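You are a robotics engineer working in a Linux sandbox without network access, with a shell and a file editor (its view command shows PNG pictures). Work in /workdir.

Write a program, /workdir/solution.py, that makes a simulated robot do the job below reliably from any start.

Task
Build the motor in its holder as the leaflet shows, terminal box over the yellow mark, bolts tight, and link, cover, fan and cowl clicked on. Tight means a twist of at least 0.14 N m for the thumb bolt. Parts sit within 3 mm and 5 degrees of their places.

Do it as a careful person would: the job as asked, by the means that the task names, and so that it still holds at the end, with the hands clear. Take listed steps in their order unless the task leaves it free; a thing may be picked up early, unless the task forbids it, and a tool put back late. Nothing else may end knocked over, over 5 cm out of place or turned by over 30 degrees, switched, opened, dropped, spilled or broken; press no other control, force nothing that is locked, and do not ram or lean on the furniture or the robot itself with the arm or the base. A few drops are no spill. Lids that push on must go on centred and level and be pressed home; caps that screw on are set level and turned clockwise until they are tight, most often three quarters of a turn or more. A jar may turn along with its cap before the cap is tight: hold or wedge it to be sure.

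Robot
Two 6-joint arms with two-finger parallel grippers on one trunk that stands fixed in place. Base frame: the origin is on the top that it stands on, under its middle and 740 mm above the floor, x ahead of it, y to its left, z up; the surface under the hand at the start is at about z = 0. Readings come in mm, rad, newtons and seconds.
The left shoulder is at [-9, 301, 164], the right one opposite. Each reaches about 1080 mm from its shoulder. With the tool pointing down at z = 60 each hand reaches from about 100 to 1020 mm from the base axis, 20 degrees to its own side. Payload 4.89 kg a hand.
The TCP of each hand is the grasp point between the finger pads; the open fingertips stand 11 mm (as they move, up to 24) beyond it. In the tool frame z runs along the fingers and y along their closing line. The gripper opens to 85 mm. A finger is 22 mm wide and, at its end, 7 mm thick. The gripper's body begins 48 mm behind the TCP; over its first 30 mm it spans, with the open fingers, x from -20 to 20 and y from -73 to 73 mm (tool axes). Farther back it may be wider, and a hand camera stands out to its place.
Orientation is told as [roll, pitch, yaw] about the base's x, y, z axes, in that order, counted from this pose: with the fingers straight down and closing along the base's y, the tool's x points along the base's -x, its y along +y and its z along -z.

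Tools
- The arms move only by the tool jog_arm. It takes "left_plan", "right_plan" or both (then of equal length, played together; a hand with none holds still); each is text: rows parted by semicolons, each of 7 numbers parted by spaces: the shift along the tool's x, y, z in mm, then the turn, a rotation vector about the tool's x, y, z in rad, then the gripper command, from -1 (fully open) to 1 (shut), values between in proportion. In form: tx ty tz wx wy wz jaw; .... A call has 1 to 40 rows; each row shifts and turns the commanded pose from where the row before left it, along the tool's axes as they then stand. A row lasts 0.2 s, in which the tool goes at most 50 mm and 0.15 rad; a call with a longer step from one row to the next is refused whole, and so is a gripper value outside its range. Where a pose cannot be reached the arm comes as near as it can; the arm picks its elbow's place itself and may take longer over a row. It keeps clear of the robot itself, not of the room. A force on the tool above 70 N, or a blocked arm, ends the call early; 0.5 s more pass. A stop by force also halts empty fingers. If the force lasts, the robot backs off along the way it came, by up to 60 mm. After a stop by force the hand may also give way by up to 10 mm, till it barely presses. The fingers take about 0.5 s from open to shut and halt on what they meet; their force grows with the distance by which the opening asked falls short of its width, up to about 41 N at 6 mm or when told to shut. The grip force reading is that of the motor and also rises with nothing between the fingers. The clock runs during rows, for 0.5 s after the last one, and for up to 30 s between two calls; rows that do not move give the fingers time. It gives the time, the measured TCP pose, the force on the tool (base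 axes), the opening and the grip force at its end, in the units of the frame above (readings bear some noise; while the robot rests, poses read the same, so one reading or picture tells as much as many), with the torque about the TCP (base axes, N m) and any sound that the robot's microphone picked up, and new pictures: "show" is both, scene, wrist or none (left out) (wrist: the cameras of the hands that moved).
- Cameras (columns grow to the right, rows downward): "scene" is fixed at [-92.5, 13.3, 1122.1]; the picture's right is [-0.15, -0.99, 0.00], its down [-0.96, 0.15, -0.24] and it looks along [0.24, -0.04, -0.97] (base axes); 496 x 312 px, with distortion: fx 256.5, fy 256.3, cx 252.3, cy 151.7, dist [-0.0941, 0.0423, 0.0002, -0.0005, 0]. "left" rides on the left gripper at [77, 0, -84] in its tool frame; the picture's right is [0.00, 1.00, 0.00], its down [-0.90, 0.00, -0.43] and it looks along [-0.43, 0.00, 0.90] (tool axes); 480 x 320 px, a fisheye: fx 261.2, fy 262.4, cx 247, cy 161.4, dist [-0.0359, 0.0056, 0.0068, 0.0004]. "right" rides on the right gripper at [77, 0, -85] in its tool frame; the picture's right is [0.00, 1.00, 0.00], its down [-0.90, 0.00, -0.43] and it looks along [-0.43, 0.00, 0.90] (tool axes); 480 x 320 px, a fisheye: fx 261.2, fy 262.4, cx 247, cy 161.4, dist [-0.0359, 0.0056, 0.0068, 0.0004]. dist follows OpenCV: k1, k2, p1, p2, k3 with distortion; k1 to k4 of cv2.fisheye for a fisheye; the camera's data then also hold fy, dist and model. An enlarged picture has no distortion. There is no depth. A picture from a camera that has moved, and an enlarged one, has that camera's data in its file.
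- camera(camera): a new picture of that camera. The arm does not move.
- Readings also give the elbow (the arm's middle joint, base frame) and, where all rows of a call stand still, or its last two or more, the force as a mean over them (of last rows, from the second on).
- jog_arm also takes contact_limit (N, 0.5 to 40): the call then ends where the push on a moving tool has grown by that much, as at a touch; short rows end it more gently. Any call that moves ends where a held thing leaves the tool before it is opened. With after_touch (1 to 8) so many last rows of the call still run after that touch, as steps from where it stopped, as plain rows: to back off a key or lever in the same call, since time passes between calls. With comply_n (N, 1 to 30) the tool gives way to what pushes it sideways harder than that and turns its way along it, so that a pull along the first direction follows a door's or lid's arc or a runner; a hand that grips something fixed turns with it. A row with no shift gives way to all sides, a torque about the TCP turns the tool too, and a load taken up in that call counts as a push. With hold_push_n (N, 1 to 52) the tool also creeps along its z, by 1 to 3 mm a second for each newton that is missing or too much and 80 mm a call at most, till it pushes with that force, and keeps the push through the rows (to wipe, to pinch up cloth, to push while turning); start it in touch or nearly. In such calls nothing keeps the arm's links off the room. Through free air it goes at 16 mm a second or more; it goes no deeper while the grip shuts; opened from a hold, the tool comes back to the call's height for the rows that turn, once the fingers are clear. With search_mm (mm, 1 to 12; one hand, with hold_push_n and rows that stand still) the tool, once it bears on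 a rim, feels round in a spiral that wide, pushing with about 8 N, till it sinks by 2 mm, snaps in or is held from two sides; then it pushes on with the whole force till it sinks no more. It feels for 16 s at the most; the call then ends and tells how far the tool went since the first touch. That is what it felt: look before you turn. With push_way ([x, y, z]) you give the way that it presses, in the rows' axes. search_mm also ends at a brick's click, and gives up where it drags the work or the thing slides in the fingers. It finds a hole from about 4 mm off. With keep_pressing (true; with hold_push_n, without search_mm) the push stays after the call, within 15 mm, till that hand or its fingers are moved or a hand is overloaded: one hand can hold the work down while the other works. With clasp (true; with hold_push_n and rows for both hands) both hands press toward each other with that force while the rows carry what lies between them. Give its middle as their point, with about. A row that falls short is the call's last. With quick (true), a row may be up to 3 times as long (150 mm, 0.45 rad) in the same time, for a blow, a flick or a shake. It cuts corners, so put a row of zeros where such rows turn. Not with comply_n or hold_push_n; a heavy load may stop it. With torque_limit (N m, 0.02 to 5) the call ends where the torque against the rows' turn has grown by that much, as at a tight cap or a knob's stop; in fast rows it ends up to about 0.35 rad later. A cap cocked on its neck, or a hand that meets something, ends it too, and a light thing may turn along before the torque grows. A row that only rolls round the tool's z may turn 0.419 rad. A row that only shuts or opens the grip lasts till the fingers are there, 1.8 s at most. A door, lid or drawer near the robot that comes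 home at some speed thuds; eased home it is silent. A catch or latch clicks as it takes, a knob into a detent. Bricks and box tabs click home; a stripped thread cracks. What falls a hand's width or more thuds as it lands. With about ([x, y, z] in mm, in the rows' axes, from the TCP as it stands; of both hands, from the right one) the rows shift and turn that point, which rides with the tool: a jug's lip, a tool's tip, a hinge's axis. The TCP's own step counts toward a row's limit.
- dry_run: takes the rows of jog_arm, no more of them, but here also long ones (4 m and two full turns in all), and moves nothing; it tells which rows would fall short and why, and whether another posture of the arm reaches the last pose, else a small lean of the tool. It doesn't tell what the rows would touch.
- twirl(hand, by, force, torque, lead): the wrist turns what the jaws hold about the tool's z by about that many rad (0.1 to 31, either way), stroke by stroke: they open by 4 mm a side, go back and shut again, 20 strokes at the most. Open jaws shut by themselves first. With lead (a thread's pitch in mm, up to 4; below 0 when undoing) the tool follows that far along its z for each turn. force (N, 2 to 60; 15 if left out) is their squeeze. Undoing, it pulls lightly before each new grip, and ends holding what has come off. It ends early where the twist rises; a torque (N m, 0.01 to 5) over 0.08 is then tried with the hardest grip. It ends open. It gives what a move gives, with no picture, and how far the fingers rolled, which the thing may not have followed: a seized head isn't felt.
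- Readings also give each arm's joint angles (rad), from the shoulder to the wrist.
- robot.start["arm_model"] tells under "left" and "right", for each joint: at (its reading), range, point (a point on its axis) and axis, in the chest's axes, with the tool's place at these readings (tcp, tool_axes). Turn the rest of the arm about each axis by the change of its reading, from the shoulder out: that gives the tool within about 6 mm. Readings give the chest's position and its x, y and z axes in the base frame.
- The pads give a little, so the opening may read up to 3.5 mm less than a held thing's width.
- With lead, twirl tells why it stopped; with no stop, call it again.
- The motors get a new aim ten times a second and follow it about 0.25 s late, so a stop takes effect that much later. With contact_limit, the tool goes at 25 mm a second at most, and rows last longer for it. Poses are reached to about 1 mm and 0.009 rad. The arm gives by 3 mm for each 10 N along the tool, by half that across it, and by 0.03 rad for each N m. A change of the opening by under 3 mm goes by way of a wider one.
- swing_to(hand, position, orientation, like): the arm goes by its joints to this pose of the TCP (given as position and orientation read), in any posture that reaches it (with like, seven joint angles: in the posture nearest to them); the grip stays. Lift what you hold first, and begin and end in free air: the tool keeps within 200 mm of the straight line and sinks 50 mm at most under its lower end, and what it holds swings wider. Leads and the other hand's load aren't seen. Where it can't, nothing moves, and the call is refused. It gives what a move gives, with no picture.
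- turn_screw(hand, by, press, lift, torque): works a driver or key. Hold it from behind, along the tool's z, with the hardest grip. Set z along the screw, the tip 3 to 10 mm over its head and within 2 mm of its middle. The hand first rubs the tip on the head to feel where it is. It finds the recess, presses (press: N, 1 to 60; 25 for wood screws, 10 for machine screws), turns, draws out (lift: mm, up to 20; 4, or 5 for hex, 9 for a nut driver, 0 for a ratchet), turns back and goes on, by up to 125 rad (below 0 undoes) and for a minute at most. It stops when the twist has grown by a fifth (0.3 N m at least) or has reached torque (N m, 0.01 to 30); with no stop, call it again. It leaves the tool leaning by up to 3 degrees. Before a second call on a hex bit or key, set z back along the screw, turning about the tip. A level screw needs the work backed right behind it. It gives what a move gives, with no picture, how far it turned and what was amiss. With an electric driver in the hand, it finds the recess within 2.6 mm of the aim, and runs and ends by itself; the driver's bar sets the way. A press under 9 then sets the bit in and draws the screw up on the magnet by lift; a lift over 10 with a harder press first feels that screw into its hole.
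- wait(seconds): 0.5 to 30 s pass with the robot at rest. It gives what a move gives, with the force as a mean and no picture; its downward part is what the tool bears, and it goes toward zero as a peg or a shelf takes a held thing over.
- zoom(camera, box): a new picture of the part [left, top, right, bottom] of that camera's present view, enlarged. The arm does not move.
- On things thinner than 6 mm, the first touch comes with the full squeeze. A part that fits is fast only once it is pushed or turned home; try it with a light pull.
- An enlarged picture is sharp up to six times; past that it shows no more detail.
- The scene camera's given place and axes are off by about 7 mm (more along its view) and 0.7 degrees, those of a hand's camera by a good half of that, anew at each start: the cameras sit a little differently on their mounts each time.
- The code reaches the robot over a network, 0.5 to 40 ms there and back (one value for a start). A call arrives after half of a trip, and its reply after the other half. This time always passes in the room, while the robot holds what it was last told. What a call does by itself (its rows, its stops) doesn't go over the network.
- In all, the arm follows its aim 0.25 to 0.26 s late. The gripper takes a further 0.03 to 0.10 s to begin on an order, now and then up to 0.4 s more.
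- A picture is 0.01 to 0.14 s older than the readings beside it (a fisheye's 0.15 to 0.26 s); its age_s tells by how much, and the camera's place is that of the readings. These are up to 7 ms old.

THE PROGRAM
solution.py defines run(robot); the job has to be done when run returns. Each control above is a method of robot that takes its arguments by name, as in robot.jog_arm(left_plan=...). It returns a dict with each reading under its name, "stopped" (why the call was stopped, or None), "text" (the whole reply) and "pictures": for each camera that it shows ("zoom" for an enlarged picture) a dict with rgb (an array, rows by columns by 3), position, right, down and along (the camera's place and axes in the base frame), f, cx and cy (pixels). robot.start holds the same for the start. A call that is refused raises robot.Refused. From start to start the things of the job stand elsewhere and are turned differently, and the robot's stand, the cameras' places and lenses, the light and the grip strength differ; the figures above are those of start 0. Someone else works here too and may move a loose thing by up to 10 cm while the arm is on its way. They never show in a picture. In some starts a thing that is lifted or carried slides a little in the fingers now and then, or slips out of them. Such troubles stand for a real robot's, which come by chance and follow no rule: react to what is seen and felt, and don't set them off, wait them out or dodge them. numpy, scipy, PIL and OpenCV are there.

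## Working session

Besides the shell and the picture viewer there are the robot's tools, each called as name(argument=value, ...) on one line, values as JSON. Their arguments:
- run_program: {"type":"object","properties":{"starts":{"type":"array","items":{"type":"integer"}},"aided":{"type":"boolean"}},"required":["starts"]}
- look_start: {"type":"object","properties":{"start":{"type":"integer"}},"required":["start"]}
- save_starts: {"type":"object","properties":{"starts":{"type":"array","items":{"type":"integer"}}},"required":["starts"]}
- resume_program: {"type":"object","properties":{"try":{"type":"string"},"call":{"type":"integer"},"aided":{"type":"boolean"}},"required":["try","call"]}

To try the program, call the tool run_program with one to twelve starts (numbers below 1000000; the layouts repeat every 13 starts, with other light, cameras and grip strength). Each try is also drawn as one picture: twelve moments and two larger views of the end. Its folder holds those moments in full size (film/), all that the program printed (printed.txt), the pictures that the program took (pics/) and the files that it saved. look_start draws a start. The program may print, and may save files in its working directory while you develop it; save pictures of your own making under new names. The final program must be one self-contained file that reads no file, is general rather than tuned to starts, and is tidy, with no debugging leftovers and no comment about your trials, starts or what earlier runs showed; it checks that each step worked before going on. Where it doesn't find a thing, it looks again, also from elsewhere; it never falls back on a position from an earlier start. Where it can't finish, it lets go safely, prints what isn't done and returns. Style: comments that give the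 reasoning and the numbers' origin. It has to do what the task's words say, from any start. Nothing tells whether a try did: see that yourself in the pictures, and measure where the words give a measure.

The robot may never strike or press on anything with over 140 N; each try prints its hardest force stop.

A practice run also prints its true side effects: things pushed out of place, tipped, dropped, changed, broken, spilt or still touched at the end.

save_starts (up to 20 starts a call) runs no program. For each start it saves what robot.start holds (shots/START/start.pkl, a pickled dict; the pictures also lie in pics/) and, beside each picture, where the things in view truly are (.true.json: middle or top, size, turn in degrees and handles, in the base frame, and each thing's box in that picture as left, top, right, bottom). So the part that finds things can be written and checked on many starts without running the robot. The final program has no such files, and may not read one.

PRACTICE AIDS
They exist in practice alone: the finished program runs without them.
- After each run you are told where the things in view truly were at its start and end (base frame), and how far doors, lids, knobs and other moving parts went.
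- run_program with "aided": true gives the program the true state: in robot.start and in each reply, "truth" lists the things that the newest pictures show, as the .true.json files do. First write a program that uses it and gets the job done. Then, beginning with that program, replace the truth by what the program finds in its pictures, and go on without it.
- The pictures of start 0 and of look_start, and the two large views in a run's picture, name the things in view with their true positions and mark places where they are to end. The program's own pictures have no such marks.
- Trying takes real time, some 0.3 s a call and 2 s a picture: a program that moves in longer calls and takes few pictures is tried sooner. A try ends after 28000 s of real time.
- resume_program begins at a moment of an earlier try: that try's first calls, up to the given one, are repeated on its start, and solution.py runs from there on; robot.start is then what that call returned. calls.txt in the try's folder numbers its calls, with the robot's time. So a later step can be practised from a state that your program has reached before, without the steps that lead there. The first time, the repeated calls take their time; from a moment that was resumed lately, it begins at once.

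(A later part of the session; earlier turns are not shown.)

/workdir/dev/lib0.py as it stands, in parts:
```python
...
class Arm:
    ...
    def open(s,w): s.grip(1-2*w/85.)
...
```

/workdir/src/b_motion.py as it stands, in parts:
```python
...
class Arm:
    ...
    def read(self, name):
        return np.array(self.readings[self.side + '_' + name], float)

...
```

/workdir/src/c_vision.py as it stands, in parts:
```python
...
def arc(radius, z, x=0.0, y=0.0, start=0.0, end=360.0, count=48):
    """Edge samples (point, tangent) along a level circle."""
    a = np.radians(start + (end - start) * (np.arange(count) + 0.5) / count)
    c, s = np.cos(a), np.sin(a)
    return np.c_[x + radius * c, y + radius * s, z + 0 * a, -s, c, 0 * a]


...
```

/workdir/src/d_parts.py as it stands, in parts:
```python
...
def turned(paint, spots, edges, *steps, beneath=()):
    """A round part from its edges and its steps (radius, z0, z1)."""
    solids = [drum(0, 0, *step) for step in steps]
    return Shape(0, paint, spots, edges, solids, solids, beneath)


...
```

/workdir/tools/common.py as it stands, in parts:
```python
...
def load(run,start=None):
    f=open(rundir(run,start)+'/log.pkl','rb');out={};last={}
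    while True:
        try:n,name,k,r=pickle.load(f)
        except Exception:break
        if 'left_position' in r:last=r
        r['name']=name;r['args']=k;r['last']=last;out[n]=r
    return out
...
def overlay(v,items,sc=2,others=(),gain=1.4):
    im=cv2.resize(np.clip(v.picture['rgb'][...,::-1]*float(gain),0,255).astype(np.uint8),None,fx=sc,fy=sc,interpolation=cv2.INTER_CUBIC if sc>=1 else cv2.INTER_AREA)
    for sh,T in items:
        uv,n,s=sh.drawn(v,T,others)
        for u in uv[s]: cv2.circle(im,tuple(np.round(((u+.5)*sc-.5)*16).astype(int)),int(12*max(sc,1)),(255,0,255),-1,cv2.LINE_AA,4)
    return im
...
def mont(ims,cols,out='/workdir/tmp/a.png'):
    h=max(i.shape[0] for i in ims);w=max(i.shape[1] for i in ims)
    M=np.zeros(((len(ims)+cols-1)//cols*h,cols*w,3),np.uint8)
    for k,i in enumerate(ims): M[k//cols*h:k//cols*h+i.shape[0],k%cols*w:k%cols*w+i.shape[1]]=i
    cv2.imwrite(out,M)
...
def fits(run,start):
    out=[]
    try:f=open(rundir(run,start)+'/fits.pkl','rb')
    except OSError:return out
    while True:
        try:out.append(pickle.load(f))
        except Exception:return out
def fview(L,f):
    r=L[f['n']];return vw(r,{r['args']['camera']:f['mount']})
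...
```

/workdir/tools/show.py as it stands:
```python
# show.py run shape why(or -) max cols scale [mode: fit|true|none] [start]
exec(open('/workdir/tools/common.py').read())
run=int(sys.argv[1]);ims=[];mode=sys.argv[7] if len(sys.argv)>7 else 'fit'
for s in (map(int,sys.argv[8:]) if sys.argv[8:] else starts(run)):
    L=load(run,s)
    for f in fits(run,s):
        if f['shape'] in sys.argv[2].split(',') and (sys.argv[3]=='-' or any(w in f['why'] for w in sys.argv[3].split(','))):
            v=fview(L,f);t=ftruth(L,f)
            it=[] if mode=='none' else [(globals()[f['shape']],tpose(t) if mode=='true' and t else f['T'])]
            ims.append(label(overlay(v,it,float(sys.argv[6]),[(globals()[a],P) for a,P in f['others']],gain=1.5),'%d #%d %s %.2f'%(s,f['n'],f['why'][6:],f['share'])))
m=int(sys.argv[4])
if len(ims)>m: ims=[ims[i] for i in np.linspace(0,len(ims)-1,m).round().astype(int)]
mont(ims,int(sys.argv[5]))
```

```bash
cd /workdir && export OMP_NUM_THREADS=1 OPENBLAS_NUM_THREADS=1; awk '/CHOOSE rear/,/second bolt: fitted/' runs/025_start15/out.txt | cut -c1-220 | head -60; python tools/show.py 25 REAR_SHIELD,BOLT fitted,slid 8 4 0.8 fit 15
cat > tmp/t.py <<'E'
exec(open('/workdir/tools/common.py').read())
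L=load(25,15)
for n in range(278,345):
    if n in L and 'truth' in L[n]:
        print(n,L[n]['name'],[(t['name'][:6],t['centre'],t['yaw'],t['tilt']) for t in L[n]['truth'] if t['name'] in('rear shield','thumb bolt','small stator')])
E
python tmp/t.py | awk 'NR%3==1' | cut -c1-250
```

```text
  CHOOSE rear shield right 330  lean 12 drop 0.0 cost 0 12 cpu 0.2
   #271 366s jog_a r [34.1, -175.2, 73.1] [0.005, 0.213, 0.7] F [-0.2, -0.3, -0.8] T [0.0, 0.0, -0.03] w 68.0 0.1  
   #272 zoom {'camera': 'right', 'box': [153, 89, 342, 279]}
  FIT #272 sight_loose REAR_SHIELD share 0.73 mid [  27.6 -182.4   12.9] tilt 0.0 yaw 67 d [-3.6 -3.6  0. ] cpu 0.5
   #273 367s jog_a r [30.4, -180.1, 57.0] [0.004, 0.213, 0.658] F [0.1, -0.2, 0.6] T [0.0, -0.01, -0.01] w 68.0 0.1  
   #274 368s jog_a r [30.6, -179.8, 56.0] [0.003, 0.213, 0.649] F [0.3, -0.7, 0.9] T [0.0, 0.04, -0.01] w 68.0 0.0  
   #275 371s jog_a r [31.7, -180.1, 27.4] [0.003, 0.213, 0.649] F [-0.4, -0.5, 0.0] T [0.0, 0.0, -0.01] w 68.0 0.1 {'contact_limit': 6} 
   #276 372s jog_a r [31.9, -180.4, 27.4] [-0.003, 0.21, 0.648] F [-0.08, -0.2, 0.51] T [0.01, 0.02, 0.01] w 55.7 22.1  
   #277 zoom {'camera': 'right', 'box': [138, 95, 362, 320]}
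  FIT #277 sight_held REAR_SHIELD share 0.72 mid [  28.1 -183.4   12.9] tilt 0.2 yaw 67 d [-0.1 -0.2 -0. ] cpu 0.0
   #278 374s jog_a r [30.9, -180.6, 67.5] [-0.003, 0.212, 0.648] F [-0.2, -0.3, -1.8] T [0.01, 0.01, 0.0] w 55.7 21.7  
   #279 377s jog_a r [202.0, -24.3, 167.2] [0.003, 0.204, 1.051] F [0.9, 0.5, -1.2] T [-0.01, 0.0, -0.03] w 54.8 21.1  
   #280 zoom {'camera': 'right', 'box': [138, 95, 362, 320]}
  FIT #280 sight_slid REAR_SHIELD share 0.57 mid [199.7 -28.4 152.7] tilt 0.3 yaw 90 d [0. 0. 0.] cpu 0.2
  FIT #280 sight_slid REAR_SHIELD share 0.63 mid [199.7 -28.4 152.6] tilt 0.2 yaw 90 d [ 0.  0. -0.] cpu 0.1
   #281 378s jog_a r [201.7, -24.9, 153.5] [0.003, 0.204, 1.051] F [0.5, -0.3, -0.6] T [0.0, -0.01, 0.0] w 54.8 21.6  
   #282 379s jog_a r [200.5, -26.8, 154.2] [-0.005, 0.212, 1.049] F [0.0, 0.3, -1.4] T [0.0, 0.03, -0.02] w 54.8 20.9  
   #283 380s jog_a r [200.0, -25.5, 154.4] [0.003, 0.213, 1.051] F [0.2, -0.4, -1.2] T [-0.01, 0.03, 0.01] w 54.8 20.4  
   #284 386s jog_a r [198.8, -27.1, 115.3] [0.003, 0.213, 1.051] F [0.7, 1.2, 0.0] T [0.02, 0.01, 0.0] w 54.8 21.0 {'contact_limit': 6} stopped in row 27 (right hand): the force on the tool changed by as much as was aske
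   #285 387s jog_a r [199.1, -26.8, 114.2] [0.007, 0.215, 1.052] F [0.3, -2.0, 6.9] T [-0.01, 0.13, 0.03] w 54.8 21.3  
   #286 388s jog_a r [198.4, -26.3, 114.5] [0.003, 0.213, 1.052] F [0.5, -0.2, 1.6] T [0.01, 0.02, 0.01] w 54.8 21.3  
   #287 389s jog_a r [198.4, -26.3, 114.4] [0.003, 0.213, 1.052] F [0.42, 0.01, 0.32] T [0.01, 0.03, 0.02] w 66.8 0.0  
   #288 391s jog_a r [198.1, -26.9, 163.9] [0.003, 0.213, 1.052] F [-0.6, 0.8, -0.4] T [0.03, -0.02, -0.03] w 66.8 0.0  
   #289 392s jog_a r [198.1, -26.9, 163.8] [0.003, 0.213, 1.052] F [-0.5, 0.19, 0.0] T [-0.01, 0.0, -0.02] w 85.5 0.0  
   #290 zoom {'camera': 'right', 'box': [163, 100, 331, 268]}
  FIT #290 sight_fitted REAR_SHIELD share 0.53 mid [197.7 -30.4  97.9] tilt 0.0 yaw 90 d [-0.2 -0.7 -0. ] cpu 0.1
rear shield: fitted
   #291 dry_run every row is in reach
   #292 dry_run every row is in reach
  CHOOSE first bolt right 90  lean 0 drop 0.0 cost 0 9 cpu 0.9
   #293 395s jog_a r [286.2, -275.6, 125.2] [0.0, -0.002, 1.569] F [-0.1, -0.4, -0.1] T [-0.01, -0.04, -0.02] w 32.0 0.1  
   #294 zoom {'camera': 'right', 'box': [172, 91, 318, 237]}
  FIT #294 sight_loose BOLT share 0.81 mid [ 290.5 -269.7   42.5] tilt 0.0 yaw -0 d [1.8 5.3 0. ] cpu 0.1
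   #295 396s jog_a r [288.2, -270.1, 110.3] [0.0, 0.0, 1.569] F [-0.4, -0.3, 0.0] T [0.01, 0.02, 0.02] w 32.0 0.0  
   #296 397s jog_a r [290.4, -270.2, 111.3] [0.0, 0.0, 1.569] F [0.6, 0.0, -0.8] T [0.0, 0.04, 0.02] w 32.0 0.1  
   #297 399s jog_a r [290.2, -270.7, 92.4] [0.0, 0.0, 1.569] F [0.1, 0.9, -0.6] T [-0.03, -0.02, -0.03] w 32.0 0.1 {'contact_limit': 6} 
   #298 400s jog_a r [290.1, -270.7, 92.5] [0.0, 0.0, 1.569] F [-0.03, 0.14, 0.38] T [0.04, 0.0, -0.03] w 19.5 21.7  
   #299 zoom {'camera': 'right', 'box': [173, 113, 326, 266]}
  FIT #299 sight_held BOLT share 0.65 mid [ 290.1 -269.4   42.5] tilt 0.2 yaw -0 d [-0.   0.2  0. ] cpu 0.0
   #300 402s jog_a r [290.2, -270.7, 132.4] [0.0, 0.0, 1.569] F [-0.4, -0.7, -1.2] T [-0.01, 0.01, -0.01] w 19.5 21.6  
   #301 405s jog_a r [195.7, 7.5, 214.0] [0.002, -0.003, 1.578] F [-0.4, -0.4, -0.7] T [0.01, -0.03, 0.01] w 19.5 21.8  
   #302 zoom {'camera': 'right', 'box': [173, 113, 326, 266]}
  FIT #302 sight_slid BOLT share 0.69 mid [195.7   8.9 162.3] tilt 0.4 yaw 0 d [ 0.  -0.  -1.7] cpu 0.1
  FIT #302 sight_slid BOLT share 0.72 mid [195.7   8.7 162.3] tilt 0.2 yaw 0 d [-0.  -0.2 -0. ] cpu 0.1
   #303 406s jog_a r [195.6, 7.7, 201.0] [0.0, -0.003, 1.578] F [0.0, -0.3, -0.4] T [-0.04, 0.01, 0.03] w 19.5 22.1  
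   #304 408s jog_a r [197.7, 8.6, 200.9] [0.005, 0.004, 1.578] F [-0.7, 0.2, 0.2] T [0.04, -0.01, -0.04] w 19.5 21.6  
   #305 410s jog_a r [198.5, 9.1, 191.9] [0.004, -0.003, 1.578] F [0.1, 0.2, 2.4] T [0.04, -0.02, 0.01] w 19.5 21.7 {'contact_limit': 6} stopped in row 8 (right hand): the force on the tool changed by as much as was aske
   #306 411s jog_a r [197.8, 8.4, 190.9] [0.002, -0.005, 1.578] F [0.2, 0.4, 4.7] T [0.11, -0.03, 0.03] w 19.5 22.2  
   #307 412s jog_a r [198.5, 8.0, 191.5] [0.005, -0.002, 1.578] F [-0.6, 1.1, 1.7] T [0.04, 0.06, -0.01] w 19.5 21.9  
   #308 422s jog_a r [198.9, 14.2, 129.8] [-0.042, -0.019, 1.578] F [0.06, 0.54, 4.49] T [0.03, -0.01, 0.03] w 19.5 21.8 {'hold_push_n': 10, 'search_mm': 4, 'push_way': [4.4592929349107635e-10, 4.2078673878620515e-10, 1.
   #309 423s jog_a r [198.6, 14.5, 128.9] [-0.042, -0.019, 1.578] F [-0.3, -0.06, 0.41] T [-0.01, 0.0, 0.0] w 30.4 0.0  
   #310 425s jog_a r [199.6, 13.5, 164.8] [-0.042, -0.019, 1.578] F [0.4, -0.5, -0.7] T [0.01, 0.01, -0.02] w 30.4 0.0  
   #311 426s jog_a r [199.6, 13.6, 164.7] [-0.042, -0.019, 1.578] F [0.08, -0.07, 0.08] T [-0.01, 0.0, -0.01] w 85.4 0.1  
   #312 zoom {'camera': 'right', 'box': [189, 92, 323, 226]}
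  FIT #312 sight_fitted BOLT share 0.23 mid [201.1  11.6  85.5] tilt 0.2 yaw 0 d [3.7 2.  0. ] cpu 0.1
first bolt: fitted
   #313 dry_run every row is in reach
   #314 dry_run every row is in reach
  CHOOSE second bolt right 90  lean 0 drop 0.0 cost 0 9 cpu 1.2
   #315 429s jog_a r [321.9, -166.1, 124.5] [0.003, -0.002, 1.569] F [0.1, -0.7, -0.2] T [-0.04, 0.01, -0.05] w 32.0 0.0  
278 jog_arm [('small ', [185.0, -30.0, 68.0], -90.0, 0), ('rear s', [27.0, -183.0, 53.0], -112.0, 0), ('thumb ', [322.0, -162.0, 42.0], -106.0, 0), ('thumb ', [290.0, -270.0, 42.0], -106.0, 0)]
281 jog_arm [('small ', [185.0, -30.0, 68.0], -90.0, 0), ('rear s', [199.0, -29.0, 138.0], -86.0, 0), ('thumb ', [322.0, -162.0, 42.0], -106.0, 0), ('thumb ', [290.0, -270.0, 42.0], -106.0, 0)]
284 jog_arm [('small ', [185.0, -30.0, 68.0], -90.0, 0), ('rear s', [197.0, -31.0, 100.0], -86.0, 1), ('thumb ', [322.0, -162.0, 42.0], -106.0, 0), ('thumb ', [290.0, -270.0, 42.0], -106.0, 0)]
287 jog_arm [('small ', [185.0, -30.0, 68.0], -90.0, 0), ('rear s', [197.0, -30.0, 99.0], -86.0, 3), ('thumb ', [322.0, -162.0, 42.0], -106.0, 0), ('thumb ', [290.0, -270.0, 42.0], -106.0, 0)]
290 zoom [('small ', [185.0, -30.0, 68.0], -90.0, 0), ('rear s', [197.0, -30.0, 99.0], -86.0, 3), ('thumb ', [322.0, -162.0, 42.0], -106.0, 0), ('thumb ', [290.0, -270.0, 42.0], -106.0, 0)]
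293 jog_arm [('small ', [185.0, -30.0, 68.0], -90.0, 0), ('rear s', [197.0, -30.0, 99.0], -86.0, 3), ('thumb ', [322.0, -162.0, 42.0], -106.0, 0), ('thumb ', [290.0, -270.0, 42.0], -106.0, 0)]
296 jog_arm [('small ', [185.0, -30.0, 68.0], -90.0, 0), ('rear s', [197.0, -30.0, 99.0], -86.0, 3), ('thumb ', [322.0, -162.0, 42.0], -106.0, 0), ('thumb ', [290.0, -270.0, 42.0], -106.0, 0)]
299 zoom [('small ', [185.0, -30.0, 68.0], -90.0, 0), ('rear s', [197.0, -30.0, 99.0], -86.0, 3), ('thumb ', [322.0, -162.0, 42.0], -106.0, 0), ('thumb ', [290.0, -270.0, 42.0], -106.0, 0)]
302 zoom [('small ', [185.0, -30.0, 68.0], -90.0, 0), ('rear s', [197.0, -30.0, 99.0], -86.0, 3), ('thumb ', [322.0, -162.0, 42.0], -106.0, 0), ('thumb ', [195.0, 9.0, 162.0], -105.0, 0)]
305 jog_arm [('small ', [185.0, -30.0, 68.0], -90.0, 0), ('rear s', [197.0, -29.0, 102.0], -85.0, 10), ('thumb ', [322.0, -162.0, 42.0], -106.0, 0), ('thumb ', [198.0, 11.0, 140.0], -105.0, 1)]
308 jog_arm [('small ', [185.0, -31.0, 68.0], -89.0, 0), ('rear s', [198.0, -30.0, 104.0], -81.0, 14), ('thumb ', [322.0, -162.0, 42.0], -106.0, 0), ('thumb ', [201.0, 21.0, 80.0], -104.0, 11)]
311 jog_arm [('small ', [185.0, -31.0, 68.0], -89.0, 0), ('rear s', [198.0, -30.0, 98.0], -81.0, 0), ('thumb ', [322.0, -162.0, 42.0], -106.0, 0), ('thumb ', [201.0, 21.0, 77.0], -96.0, 3)]
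314 dry_run [('small ', [185.0, -31.0, 68.0], -89.0, 0), ('rear s', [198.0, -30.0, 98.0], -81.0, 0), ('thumb ', [322.0, -162.0, 42.0], -106.0, 0), ('thumb ', [201.0, 21.0, 77.0], -96.0, 3)]
317 jog_arm [('small ', [185.0, -31.0, 68.0], -89.0, 0), ('rear s', [198.0, -30.0, 98.0], -81.0, 0), ('thumb ', [322.0, -162.0, 42.0], -106.0, 0), ('thumb ', [201.0, 21.0, 77.0], -96.0, 3)]
320 jog_arm [('small ', [185.0, -31.0, 68.0], -89.0, 0), ('rear s', [198.0, -30.0, 98.0], -81.0, 0), ('thumb ', [323.0, -162.0, 42.0], -106.0, 1), ('thumb ', [201.0, 21.0, 77.0], -96.0, 3)]
323 jog_arm [('small ', [185.0, -31.0, 68.0], -89.0, 0), ('rear s', [198.0, -30.0, 98.0], -81.0, 0), ('thumb ', [199.0, -70.0, 161.0], -106.0, 1), ('thumb ', [201.0, 21.0, 77.0], -96.0, 3)]
326 jog_arm [('small ', [185.0, -31.0, 68.0], -89.0, 0), ('rear s', [198.0, -30.0, 98.0], -81.0, 0), ('thumb ', [197.0, -70.0, 148.0], -106.0, 1), ('thumb ', [201.0, 21.0, 77.0], -96.0, 3)]
329 jog_arm [('small ', [185.0, -31.0, 68.0], -89.0, 0), ('rear s', [198.0, -33.0, 103.0], -81.0, 11), ('thumb ', [196.0, -72.0, 140.0], -106.0, 1), ('thumb ', [93.0, -44.0, 7.0], 123.0, 84)]
332 jog_arm [('small ', [185.0, -31.0, 68.0], -90.0, 0), ('rear s', [198.0, -30.0, 98.0], -77.0, 0), ('thumb ', [196.0, -75.0, 163.0], -106.0, 9), ('thumb ', [119.0, -66.0, 7.0], 173.0, 84)]
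335 jog_arm [('small ', [186.0, -29.0, 68.0], -89.0, 0), ('rear s', [198.0, -29.0, 98.0], -77.0, 0), ('thumb ', [198.0, -80.0, 89.0], -106.0, 17), ('thumb ', [119.0, -66.0, 7.0], 173.0, 84)]
338 jog_arm [('small ', [186.0, -29.0, 68.0], -89.0, 0), ('rear s', [198.0, -29.0, 98.0], -77.0, 0), ('thumb ', [197.0, -79.0, 77.0], -114.0, 6), ('thumb ', [119.0, -66.0, 7.0], 173.0, 84)]
341 zoom [('small ', [186.0, -29.0, 68.0], -89.0, 0), ('rear s', [198.0, -29.0, 98.0], -77.0, 0), ('thumb ', [197.0, -79.0, 77.0], -114.0, 6), ('thumb ', [119.0, -66.0, 7.0], 173.0, 84)]
344 jog_arm [('small ', [186.0, -29.0, 68.0], -89.0, 0), ('rear s', [198.0, -29.0, 98.0], -77.0, 0), ('thumb ', [197.0, -79.0, 77.0], -114.0, 6), ('thumb ', [119.0, -66.0, 7.0], 173.0, 84)]
```

View /workdir/tmp/a.png

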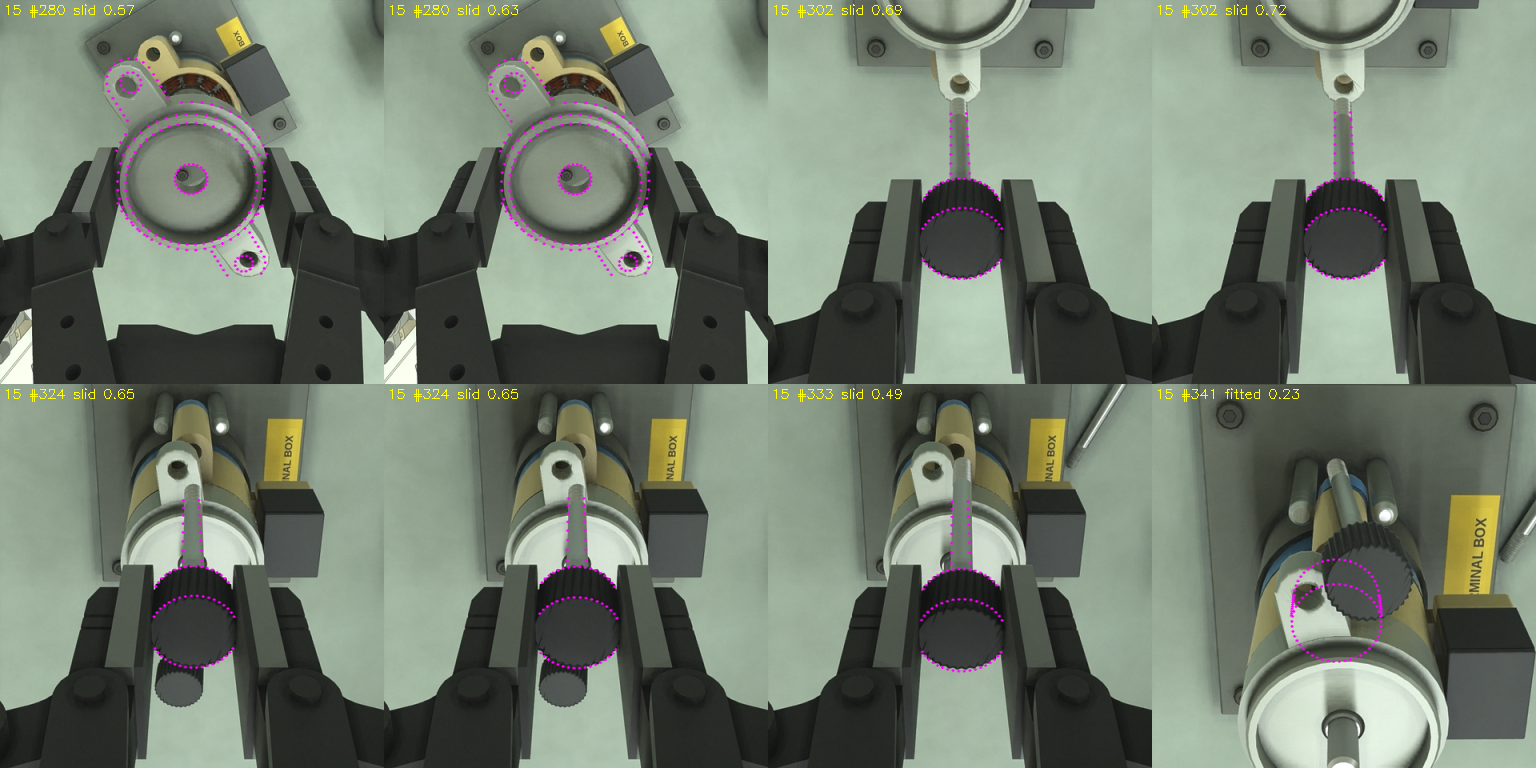

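```bash
cd /workdir && export OMP_NUM_THREADS=1 OPENBLAS_NUM_THREADS=1; grep -v -E '^   #|fitted$' runs/025_start19/out.txt | grep -v -E 'FIT .* (inspect|calibrate)' | cut -c1-220 | tail -42
cat > tools/moves.py <<'E'
# moves.py run start name-substring [from to]: print truth whenever it changes
exec(open('/workdir/tools/common.py').read())
L=load(int(sys.argv[1]),int(sys.argv[2]));last=None
a,b=(int(sys.argv[4]),int(sys.argv[5])) if len(sys.argv)>4 else (0,9999)
for n,r in L.items():
    if 'truth' in r and a<=n<=b:
        s=[(t['name'][-7:],[int(c) for c in t['centre']],int(t['yaw']),t['tilt']) for t in r['truth'] if 'centre' in t and any(w in t['name'] for w in sys.argv[3].split(','))]
        if s!=last: print(n,r['name'][:4],str(s).replace(' ','').replace("'",''))
        last=s
E
python tools/moves.py 25 19 pegs,bearing,sleeve | head -40
```

```text
  FIT #167 sight_held COVER share 0.71 mid [ 86.  290.9  12.2] tilt 0.3 yaw -81 d [-0.5 -0.3 -0. ] cpu 0.0
  CHOOSE cover right 270  lean 0 drop 0.0 cost 0 22 cpu 0.1
  FIT #180 sight_loose COVER share 0.69 mid [ 99.8 151.2  12.2] tilt 0.0 yaw -90 d [ 1.5  1.  -0. ] cpu 0.3
  FIT #184 sight_held COVER share 0.44 mid [100.8 150.5  12.1] tilt 0.4 yaw -90 d [ 0.9 -1.  -0.2] cpu 0.0
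  FIT #187 sight_slid COVER share 0.39 mid [159.8  19.7 116.9] tilt 0.4 yaw -90 d [-0.   0.   1.1] cpu 0.1
  FIT #187 sight_slid COVER share 0.65 mid [159.9  21.3 116.9] tilt 1.7 yaw -90 d [0.1 1.6 0. ] cpu 0.0
  FIT #197 sight_fitted COVER share 0.77 mid [157.3  18.1  78.2] tilt 0.1 yaw -90 d [-0.4 -2.  -0. ] cpu 0.0
  CHOOSE rotor right 180  lean 0 drop 0.0 cost 0 37 cpu 1.3
  FIT #201 sight_loose ROTOR share 0.89 mid [347.8 -92.2  58. ] tilt 0.0 yaw 0 d [-3.4  0.9 -0. ] cpu 0.1
  FIT #205 sight_held ROTOR share 0.88 mid [348.1 -91.9  57.9] tilt 0.3 yaw 0 d [ 0.3  0.1 -0.1] cpu 0.0
  FIT #208 sight_slid ROTOR share 0.82 mid [198.9  20.6 132.8] tilt 0.3 yaw 0 d [-0.  -0.  -0.3] cpu 0.1
  FIT #208 sight_slid ROTOR share 0.84 mid [198.7  20.6 132.8] tilt 0.5 yaw 0 d [-0.2  0.   0. ] cpu 0.1
  FIT #216 sight_fitted ROTOR share 0.77 mid [198.6  19.2  68. ] tilt 0.0 yaw -0 d [-0.4 -0.7  0. ] cpu 0.1
  CHOOSE sleeve right 180  lean 0 drop 8.0 cost 36 56 cpu 1.0
  FIT #220 sight_loose SLEEVE share 0.88 mid [295.2 344.6  18. ] tilt 0.0 yaw -0 d [-2.3  2.1 -0. ] cpu 0.1
  FIT #225 sight_held SLEEVE share 0.98 mid [295.3 344.6  17.9] tilt 0.4 yaw 0 d [ 0.2  0.1 -0.1] cpu 0.1
  FIT #228 sight_slid SLEEVE share 0.24 mid [198.5  18.6 148. ] tilt 0.4 yaw -0 d [-0.  -0.   1.6] cpu 0.1
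  FIT #228 sight_slid SLEEVE share 0.31 mid [198.5  18.6 148. ] tilt 1.1 yaw -0 d [-0.  -0.1 -0. ] cpu 0.0
  FIT #238 sight_fitted SLEEVE share 0.95 mid [199.5  19.1  83.8] tilt 0.5 yaw -0 d [ 0.9 -0.1  0.8] cpu 0.1
  CHOOSE second bearing right 150  lean 0 drop 2.0 cost 34 38 cpu 0.6
  FIT #242 sight_loose BEARING share 0.01 mid [175.9 335.5  17. ] tilt 0.0 yaw -0 d [-17.8  -2.    0. ] cpu 0.1
second bearing: it is not where it was seen
  ASSIGN bearingNone shield[15,-172,13] bolt[340,-38,42] bolt[355,-146,42] fan[120,-171,9] cowl[234,-319,12]
second bearing: it was not found
  ASSIGN bearingNone shield[14,-171,13] bolt[340,-38,42] bolt[355,-149,42] fan[119,-171,9] cowl[234,-319,12]
second bearing: it was not found
  ASSIGN bearingNone shield[14,-171,13] bolt[340,-38,42] bolt[355,-146,42] fan[120,-171,9] cowl[232,-319,12]
second bearing: it was not found
  ASSIGN bearingNone shield[15,-171,13] bolt[340,-38,42] bolt[355,-146,42] fan[120,-171,9] cowl[234,-319,12]
second bearing: it was not found
  ASSIGN bearingNone shield[12,-171,13] bolt[340,-38,42] bolt[354,-146,42] fan[120,-171,9] cowl[234,-319,12]
second bearing: it was not found
  ASSIGN bearingNone shield[14,-171,13] bolt[340,-38,42] bolt[354,-146,42] fan[119,-171,9] cowl[234,-319,12]
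second bearing: it was not found
  ASSIGN bearingNone shield[15,-171,13] bolt[340,-38,42] bolt[355,-146,42] fan[120,-171,9] cowl[232,-319,12]
second bearing: it was not found
  ASSIGN bearingNone shield[14,-171,13] bolt[340,-38,42] bolt[355,-149,42] fan[119,-171,9] cowl[232,-319,12]
second bearing: it was not found
  ASSIGN bearingNone shield[15,-172,13] bolt[339,-36,42] bolt[354,-148,42] fan[120,-172,9] cowl[232,-319,12]
second bearing: it was not found
Stopped: the second bearing could not be fitted. Not done: second bearing, rear shield, first bolt, second bolt, fan, cowl, tightening the bolts.
real time 1092 cpu 72
1 jog_ [(sleeve,[295,345,18],-87,0),(bearing,[243,342,17],-87,0)]
8 jog_ [(sleeve,[295,345,18],-87,0),(bearing,[243,342,17],-87,0),(gplate,[243,342,9],-87,0)]
9 zoom [(bearing,[191,340,17],-87,0),(sleeve,[295,345,18],-87,0),(bearing,[243,342,17],-87,0),(gplate,[243,342,9],-87,0)]
12 zoom [(sleeve,[295,345,18],-87,0),(bearing,[243,342,17],-87,0),(gplate,[243,342,9],-87,0)]
19 jog_ [(sleeve,[295,345,18],-87,0),(bearing,[243,342,17],-87,0)]
28 jog_ [(sleeve,[295,345,18],-87,0),(bearing,[243,342,17],-87,0),(gplate,[243,342,9],-87,0)]
56 jog_ [(sleeve,[295,345,18],-87,0),(bearing,[243,342,17],-87,0)]
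61 jog_ [(sleeve,[295,345,18],-87,0),(bearing,[243,342,17],-87,0),(gplate,[243,342,9],-87,0)]
68 jog_ [(sleeve,[295,345,18],-87,0),(bearing,[243,342,17],-87,1),(gplate,[243,342,9],-87,0)]
70 jog_ [(sleeve,[295,345,18],-87,0),(bearing,[243,343,17],-78,0),(gplate,[243,342,9],-87,0)]
75 zoom [(bearing,[191,340,17],-87,0),(sleeve,[295,345,18],-87,0),(bearing,[243,343,17],-78,0),(gplate,[243,342,9],-87,0)]
88 jog_ [(bearing,[191,340,17],-87,0),(sleeve,[295,345,18],-87,0),(bearing,[243,342,17],-77,0),(gplate,[243,342,9],-87,0)]
90 jog_ [(bearing,[191,340,17],-87,0),(sleeve,[295,345,18],-87,0),(bearing,[242,342,56],-77,0),(gplate,[243,342,9],-87,0)]
91 jog_ [(bearing,[191,340,17],-87,0),(sleeve,[295,345,18],-87,0),(bearing,[199,20,76],-77,0),(gplate,[243,342,9],-87,0)]
92 zoom [(sleeve,[295,345,18],-87,0),(bearing,[199,20,76],-77,0),(gplate,[243,342,9],-87,0)]
93 jog_ [(sleeve,[295,345,18],-87,0),(bearing,[198,20,62],-77,0),(gplate,[243,342,9],-87,0)]
94 jog_ [(sleeve,[295,345,18],-87,0),(bearing,[198,19,55],-77,0),(gplate,[243,342,9],-87,0)]
97 jog_ [(sleeve,[295,345,18],-87,0),(bearing,[198,20,52],-76,0),(gplate,[243,342,9],-87,0)]
104 zoom [(bearing,[191,340,17],-87,0),(sleeve,[295,345,18],-87,0),(bearing,[198,20,52],-76,0),(gplate,[243,342,9],-87,0)]
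110 zoom [(sleeve,[295,345,18],-87,0),(bearing,[198,20,52],-76,0),(gplate,[243,342,9],-87,0)]
200 jog_ [(sleeve,[295,345,18],-87,0),(bearing,[198,20,52],-76,0)]
207 jog_ [(sleeve,[295,345,18],-87,0),(bearing,[198,20,52],-76,0),(gplate,[243,342,9],-87,0)]
210 jog_ [(sleeve,[295,345,18],-87,0),(bearing,[198,20,52],-79,0),(gplate,[243,342,9],-87,0)]
212 jog_ [(sleeve,[295,345,18],-87,0),(bearing,[198,19,52],-79,0),(gplate,[243,342,9],-87,0)]
224 jog_ [(sleeve,[295,344,18],-87,0),(bearing,[198,19,52],-79,0),(gplate,[243,342,9],-87,0)]
226 jog_ [(sleeve,[294,344,58],-86,8),(bearing,[198,19,52],-79,0),(gplate,[246,341,34],-86,17)]
227 jog_ [(sleeve,[197,19,147],-85,11),(bearing,[198,19,52],-77,0),(gplate,[166,74,68],-109,52)]
229 jog_ [(sleeve,[196,19,133],-85,11),(bearing,[198,19,52],-77,0),(gplate,[166,74,68],-109,52)]
230 jog_ [(sleeve,[197,19,134],-85,12),(bearing,[198,19,52],-77,0),(gplate,[166,74,68],-109,52)]
231 jog_ [(sleeve,[198,20,104],-85,11),(bearing,[198,19,52],-77,0),(gplate,[151,84,58],-104,44)]
232 jog_ [(sleeve,[198,20,103],-85,11),(bearing,[198,19,52],-77,0),(gplate,[151,84,58],-104,44)]
233 jog_ [(sleeve,[198,19,103],-85,11),(bearing,[198,19,52],-77,0),(gplate,[151,84,58],-104,44)]
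234 jog_ [(sleeve,[197,19,92],-82,7),(bearing,[198,19,52],-77,0),(gplate,[151,84,58],-104,43)]
235 jog_ [(sleeve,[199,19,83],-65,0),(bearing,[198,19,52],-77,0),(gplate,[150,88,58],-102,43)]
250 jog_ [(sleeve,[199,19,83],-65,0),(bearing,[198,19,52],-77,0)]
251 jog_ [(sleeve,[199,19,83],-65,0),(bearing,[198,19,52],-77,0),(gplate,[150,88,58],-102,43)]
255 jog_ [(sleeve,[199,19,83],-65,0),(bearing,[198,19,52],-77,0)]
258 jog_ [(sleeve,[199,19,83],-65,0),(bearing,[198,19,52],-77,0),(gplate,[150,88,58],-102,43)]
259 zoom [(bearing,[-381,384,-727],-37,90),(sleeve,[199,19,83],-65,0),(bearing,[198,19,52],-77,0),(gplate,[150,88,58],-102,43)]
260 zoom [(sleeve,[199,19,83],-65,0),(bearing,[198,19,52],-77,0),(gplate,[150,88,58],-102,43)]
```

```bash
cd /workdir && export OMP_NUM_THREADS=1 OPENBLAS_NUM_THREADS=1; grep -E '^   #22[0-9] ' runs/025_start19/out.txt | cut -c1-200; python tools/show.py 25 SLEEVE loose,held,slid 3 3 1 none 19; for s in 13 14 15 16 17 18 22 25; do awk '/CHOOSE sleeve/,/sight_slid/' runs/025_start$s/out.txt | grep -A1 'sight_held' | tail -1 | cut -c1-150; done; echo;  for s in 13 14 15 16 17 18 19 22 25; do awk '/CHOOSE second bearing/,/sight_slid/' runs/025_start$s/out.txt | grep -A1 'sight_held' | tail -1 | cut -c1-150; done
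```

```text
   #220 zoom {'camera': 'right', 'box': [199, 131, 285, 217]}
   #221 304s jog_a r [294.9, 343.8, 54.1] [-0.002, 0.003, -3.14] F [-0.3, -0.2, -1.0] T [0.0, 0.0, -0.03] w 27.5 0.1  
   #222 305s jog_a r [295.3, 344.4, 52.3] [-0.002, 0.003, -3.14] F [-1.0, 0.2, -0.1] T [0.0, 0.0, 0.0] w 27.5 0.1  
   #223 306s jog_a r [295.2, 344.5, 34.1] [-0.002, 0.003, -3.14] F [0.3, -0.1, 0.5] T [0.0, -0.01, -0.04] w 27.5 0.0 {'contact_limit': 6} 
   #224 307s jog_a r [295.2, 344.6, 34.1] [0.007, 0.0, -3.14] F [0.0, -0.04, 0.26] T [-0.03, -0.01, -0.01] w 16.1 28.2  
   #225 zoom {'camera': 'right', 'box': [199, 171, 283, 255]}
   #226 309s jog_a r [295.3, 344.2, 73.7] [0.002, -0.003, -3.14] F [-0.5, 0.2, -0.5] T [0.01, -0.01, -0.04] w 16.1 28.1  
   #227 313s jog_a r [198.5, 18.6, 162.6] [0.002, -0.005, 3.134] F [-0.2, 0.6, -0.2] T [0.01, -0.03, 0.02] w 15.5 27.8  
   #228 zoom {'camera': 'right', 'box': [198, 170, 283, 255]}
   #229 314s jog_a r [197.5, 19.2, 148.4] [0.002, -0.005, 3.134] F [0.4, 0.1, 0.3] T [-0.04, 0.0, -0.03] w 15.5 28.2  heard: thud, thud
   #259 385s jog_a r [375.6, 261.5, 74.7] [0.004, -0.002, 0.002] F [0.1, -0.6, 0.5] T [-0.01, 0.07, 0.02] w 15.7 38.0  
   #286 511s jog_a r [322.4, 350.6, 75.9] [0.002, 0.0, 2.616] F [0.2, -0.3, -0.1] T [0.02, 0.01, 0.01] w 16.2 43.4  head pan, tilt: [-0.049, 1.124]
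   #235 316s jog_a r [379.8, 293.0, 75.7] [0.0, 0.0, 0.002] F [0.1, 0.1, 0.0] T [-0.01, 0.02, 0.02] w 14.5 21.7  
   #199 330s jog_a r [330.9, 250.7, 75.0] [0.003, 0.0, 2.622] F [-0.9, 0.1, -0.8] T [0.02, -0.04, -0.01] w 14.8 33.7  
   #179 246s jog_a r [325.8, 248.7, 75.8] [0.0, -0.003, 2.623] F [0.0, 0.0, -0.2] T [-0.02, 0.0, 0.0] w 15.8 35.5  
   #178 252s jog_a r [343.1, 290.2, 74.5] [0.002, -0.003, 2.618] F [-1.2, 0.2, -0.6] T [0.01, -0.01, 0.02] w 15.5 32.7  
   #168 249s jog_a r [239.4, 298.1, 76.6] [-0.003, -0.002, 2.613] F [-0.2, 0.0, 0.1] T [0.04, 0.0, 0.04] w 16.3 40.6  
   #185 271s jog_a r [368.7, 248.8, 75.0] [0.002, -0.005, -0.003] F [0.1, 0.4, -0.8] T [0.0, -0.01, 0.0] w 15.0 34.9  

   #282 416s jog_a r [274.7, 278.8, 74.7] [0.002, -0.003, -0.003] F [-0.1, 0.6, -0.5] T [-0.01, 0.03, -0.01] w 25.4 37.4  
   #307 540s jog_a r [219.3, 329.3, 74.2] [0.0, 0.0, 2.62] F [0.7, 0.5, -0.8] T [0.02, 0.02, 0.0] w 25.1 43.0  head pan, tilt: [-0.049, 1.124]
   #256 344s jog_a r [330.5, 280.6, 75.2] [0.0, -0.002, 0.002] F [-0.2, 0.3, 0.2] T [0.0, 0.0, -0.02] w 25.1 22.2  
   #219 357s jog_a r [278.9, 254.1, 74.0] [0.0, 0.002, 2.613] F [1.1, 0.3, -0.1] T [-0.01, -0.04, 0.01] w 25.6 34.1  
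   #199 273s jog_a r [224.7, 239.4, 74.7] [0.004, -0.002, 2.616] F [-0.5, -0.9, -1.1] T [0.0, -0.01, 0.01] w 26.1 35.9  
   #253 378s jog_a l [206.1, 70.3, 64.7] [0.003, 0.0, -1.569] F [-0.3, -0.2, 0.2] T [-0.02, -0.01, -0.01] w 25.6 32.4  
   #188 276s jog_a r [138.2, 274.7, 74.7] [-0.002, 0.0, 2.622] F [0.0, -0.3, -0.5] T [0.02, -0.01, 0.04] w 24.9 41.1  
   #210 304s jog_a r [269.5, 216.5, 74.9] [0.002, 0.007, 0.005] F [-0.4, 0.8, 0.0] T [-0.01, 0.01, -0.03] w 25.4 34.5  
```

View /workdir/tmp/a.png

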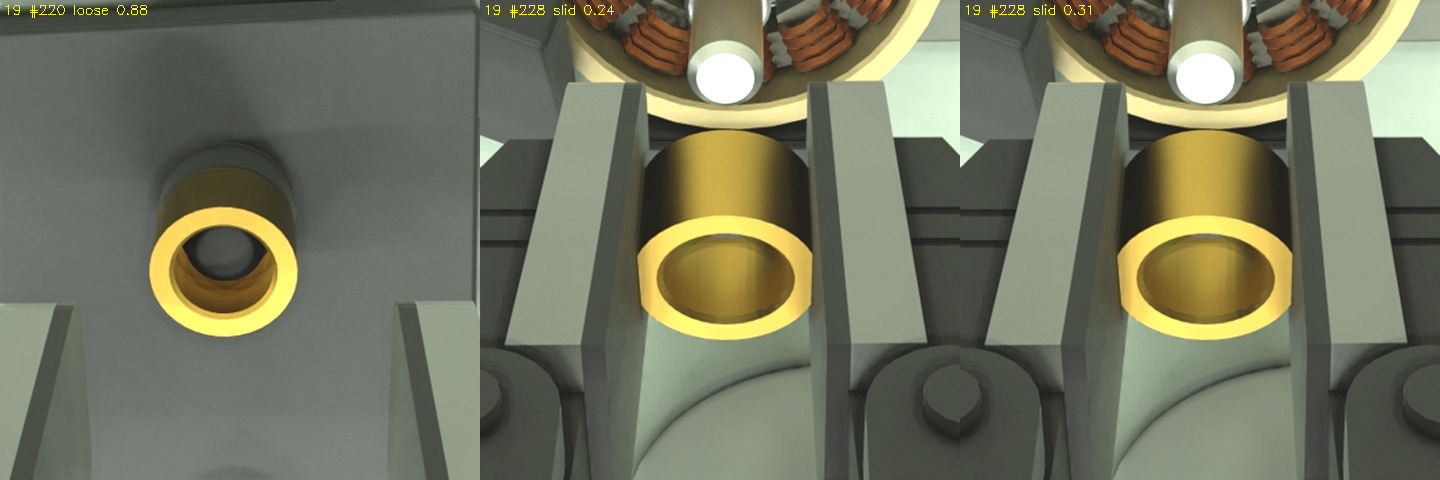

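```bash
cd /workdir && export OMP_NUM_THREADS=1 OPENBLAS_NUM_THREADS=1; grep -n -E "'sleeve'|bearing'" old/src_v2/*.py | cut -c1-200
cat > tmp/t.py <<'E'
exec(open('/workdir/tools/common.py').read())
ims=[]
for s in (13,14,16,17,18,22,25):
    L=load(25,s)
    F=[f for f in fits(25,s) if f['shape']=='SLEEVE' and f['why']=='sight_held'][0]
    n=F['n']
    print(s,[(k,[(t['centre'],t['yaw'],t['tilt']) for t in L[k]['truth'] if 'plate' in t['name'] or 'sleeve' in t['name']]) for k in (n-2,n,n+1)])
    if s in(13,17):
        f=[f for f in fits(25,s) if f['shape']=='SLEEVE' and f['why']=='sight_loose'][0]
        v=fview(L,f)
        sh=turned('grey',arc(3,0),[arc(8,0),arc(8.5,-8),arc(8,10)],(1,0,1))
        ims.append(overlay(v,[(sh,f['T'])],1.5,gain=2.5))
mont(ims,2)
E
python tmp/t.py; grep -v -E '^   #|FIT|fitted$' runs/025_start21/out.txt | cut -c1-250; grep -E 'dry_run' runs/025_start21/out.txt | cut -c8-200 | sed 's/^[0-9]* //' | sort | uniq -c | sort -rn | head
```

```text
old/src_v2/d_parts.py:125:            Part('first bearing', BEARING, 13, (0, 0, 48), drive, 5, round_about(26), 0.5, drop=3.5, topples=flat),
old/src_v2/d_parts.py:132:            Part('sleeve', SLEEVE, 13, (0, 0, 78), rotor, 45, round_about(16), -2, drop=8, topples=flat + sides[:1]),
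old/src_v2/d_parts.py:133:            Part('second bearing', BEARING, 13, (0, 0, 88), rotor, 35, round_about(26), -2, drop=2, topples=flat),
13 [(256, [([376.0, 260.0, 18.0], -101.0, 0), ([324.0, 270.0, 9.0], -101.0, 0)]), (258, [([376.0, 261.0, 18.0], -101.0, 1), ([324.0, 270.0, 9.0], -100.0, 0)]), (259, [([376.0, 262.0, 57.0], -101.0, 1), ([325.0, 270.0, 9.0], -100.0, 0)])]
14 [(283, [([323.0, 350.0, 18.0], -79.0, 0), ([272.0, 340.0, 9.0], -79.0, 0)]), (285, [([323.0, 350.0, 19.0], -79.0, 0), ([272.0, 340.0, 9.0], -79.0, 0)]), (286, [([322.0, 350.0, 58.0], -79.0, 0), ([272.0, 340.0, 9.0], -79.0, 0)])]
16 [(196, [([331.0, 251.0, 18.0], -95.0, 0), ([279.0, 255.0, 9.0], -95.0, 0)]), (198, [([331.0, 251.0, 19.0], -97.0, 0), ([279.0, 255.0, 9.0], -95.0, 0)]), (199, [([331.0, 251.0, 58.0], -97.0, 0), ([279.0, 255.0, 9.0], -95.0, 0)])]
17 [(176, [([326.0, 248.0, 18.0], -85.0, 0), ([275.0, 244.0, 9.0], -85.0, 0)]), (178, [([327.0, 249.0, 18.0], -87.0, 1), ([275.0, 245.0, 9.0], -85.0, 0)]), (179, [([326.0, 249.0, 59.0], -87.0, 1), ([277.0, 244.0, 9.0], -85.0, 0)])]
18 [(175, [([344.0, 290.0, 18.0], -66.0, 0), ([297.0, 269.0, 9.0], -66.0, 0)]), (177, [([345.0, 290.0, 18.0], -65.0, 1), ([297.0, 269.0, 9.0], -66.0, 0)]), (178, [([344.0, 290.0, 57.0], -65.0, 1), ([300.0, 269.0, 9.0], -66.0, 0)])]
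22 [(165, [([240.0, 298.0, 18.0], -77.0, 0), ([189.0, 287.0, 9.0], -77.0, 0)]), (167, [([240.0, 298.0, 18.0], -77.0, 0), ([189.0, 287.0, 9.0], -77.0, 0)]), (168, [([240.0, 298.0, 58.0], -77.0, 0), ([189.0, 287.0, 9.0], -77.0, 0)])]
25 [(182, [([369.0, 248.0, 18.0], -72.0, 0), ([319.0, 232.0, 9.0], -72.0, 0)]), (184, [([369.0, 248.0, 18.0], -71.0, 0), ([319.0, 232.0, 9.0], -72.0, 0)]), (185, [([369.0, 249.0, 57.0], -71.0, 0), ([319.0, 232.0, 9.0], -72.0, 0)])]
  CAL right [ 0.3  -1.81 -3.48  0.02  0.04  0.3 ] [198.11  70.05] -90.19642994525206
  CAL left [-0.46 -1.29 -3.02 -0.05 -0.23  0.19] [198.08  69.76] -90.4275812412988
  ASSIGN shield[176,225,9] bearing[302,365,17] stator[304,254,20] link[39,265,10] cover[21,218,12] rotor[286,-156,58] sleeve[354,364,18] bearing[250,366,17] shield[80,-120,13] bolt[260,-206,42] bolt[311,-106,42] fan[176,-66,9] cowl[36,-231,12]
  CHOOSE drive shield right 30  lean 0 drop 0.0 cost 0 14 cpu 0.2
  CHOOSE first bearing right 120  lean 0 drop 3.5 cost 23 15 cpu 1.0
  CHOOSE stator right 210  lean 0 drop 0.0 cost 0 0 cpu 0.2
link: neither hand can get at it
link: neither hand can get at it
link: neither hand can get at it
link: neither hand can get at it
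link: neither hand can get at it
link: neither hand can get at it
link: neither hand can get at it
link: neither hand can get at it
link: neither hand can get at it
link: neither hand can get at it
Stopped: the link could not be fitted. Not done: link, cover, rotor, sleeve, second bearing, rear shield, first bolt, second bolt, fan, cowl, tightening the bolts.
real time 370 cpu 26
     10 dry_run right hand would fall short: row 8 (row 8: the arm would meet the robot's body; short by 4.0 mm and 0.0 rad; no clear posture reaches the last pose fr
     10 dry_run right hand would fall short: row 6 (row 6: the arm would meet the robot's body; short by 12.0 mm and 0.0 rad; no clear posture reaches the last pose f
     10 dry_run right hand would fall short: row 5 (row 5: the arm would meet the robot's body; short by 8.0 mm and 0.0 rad; no clear posture reaches the last pose fr
     10 dry_run right hand would fall short: row 5 (row 5: the arm would meet the robot's body; short by 14.0 mm and 0.0 rad; no clear posture reaches the last pose f
     10 dry_run right hand would fall short: row 4, 5, 6 (row 4: the arm would meet the other arm; short by 8.0 mm and 0.07 rad; no clear posture reaches the last pos
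     10 dry_run right hand would fall short: row 4, 5, 6 (row 4: the arm would meet the other arm; short by 5.0 mm and 0.035 rad; no clear posture reaches the last po
     10 dry_run right hand would fall short: row 4, 5 (row 4: the arm would meet the robot's body; short by 3.0 mm and 0.0 rad; no clear posture reaches the last pose
     10 dry_run right hand would fall short: row 3, 4, 5 (row 3: the arm would meet the other arm; short by 6.0 mm and 0.035 rad; no clear posture reaches the last po
     10 dry_run right hand would fall short: row 3, 4, 5 (row 3: the arm would meet the other arm; short by 5.0 mm and 0.017 rad; no clear posture reaches the last po
     10 dry_run right hand would fall short: row 3, 4 (row 3: the arm would meet the robot's body; short by 7.0 mm and 0.0 rad; no clear posture reaches the last pose
```

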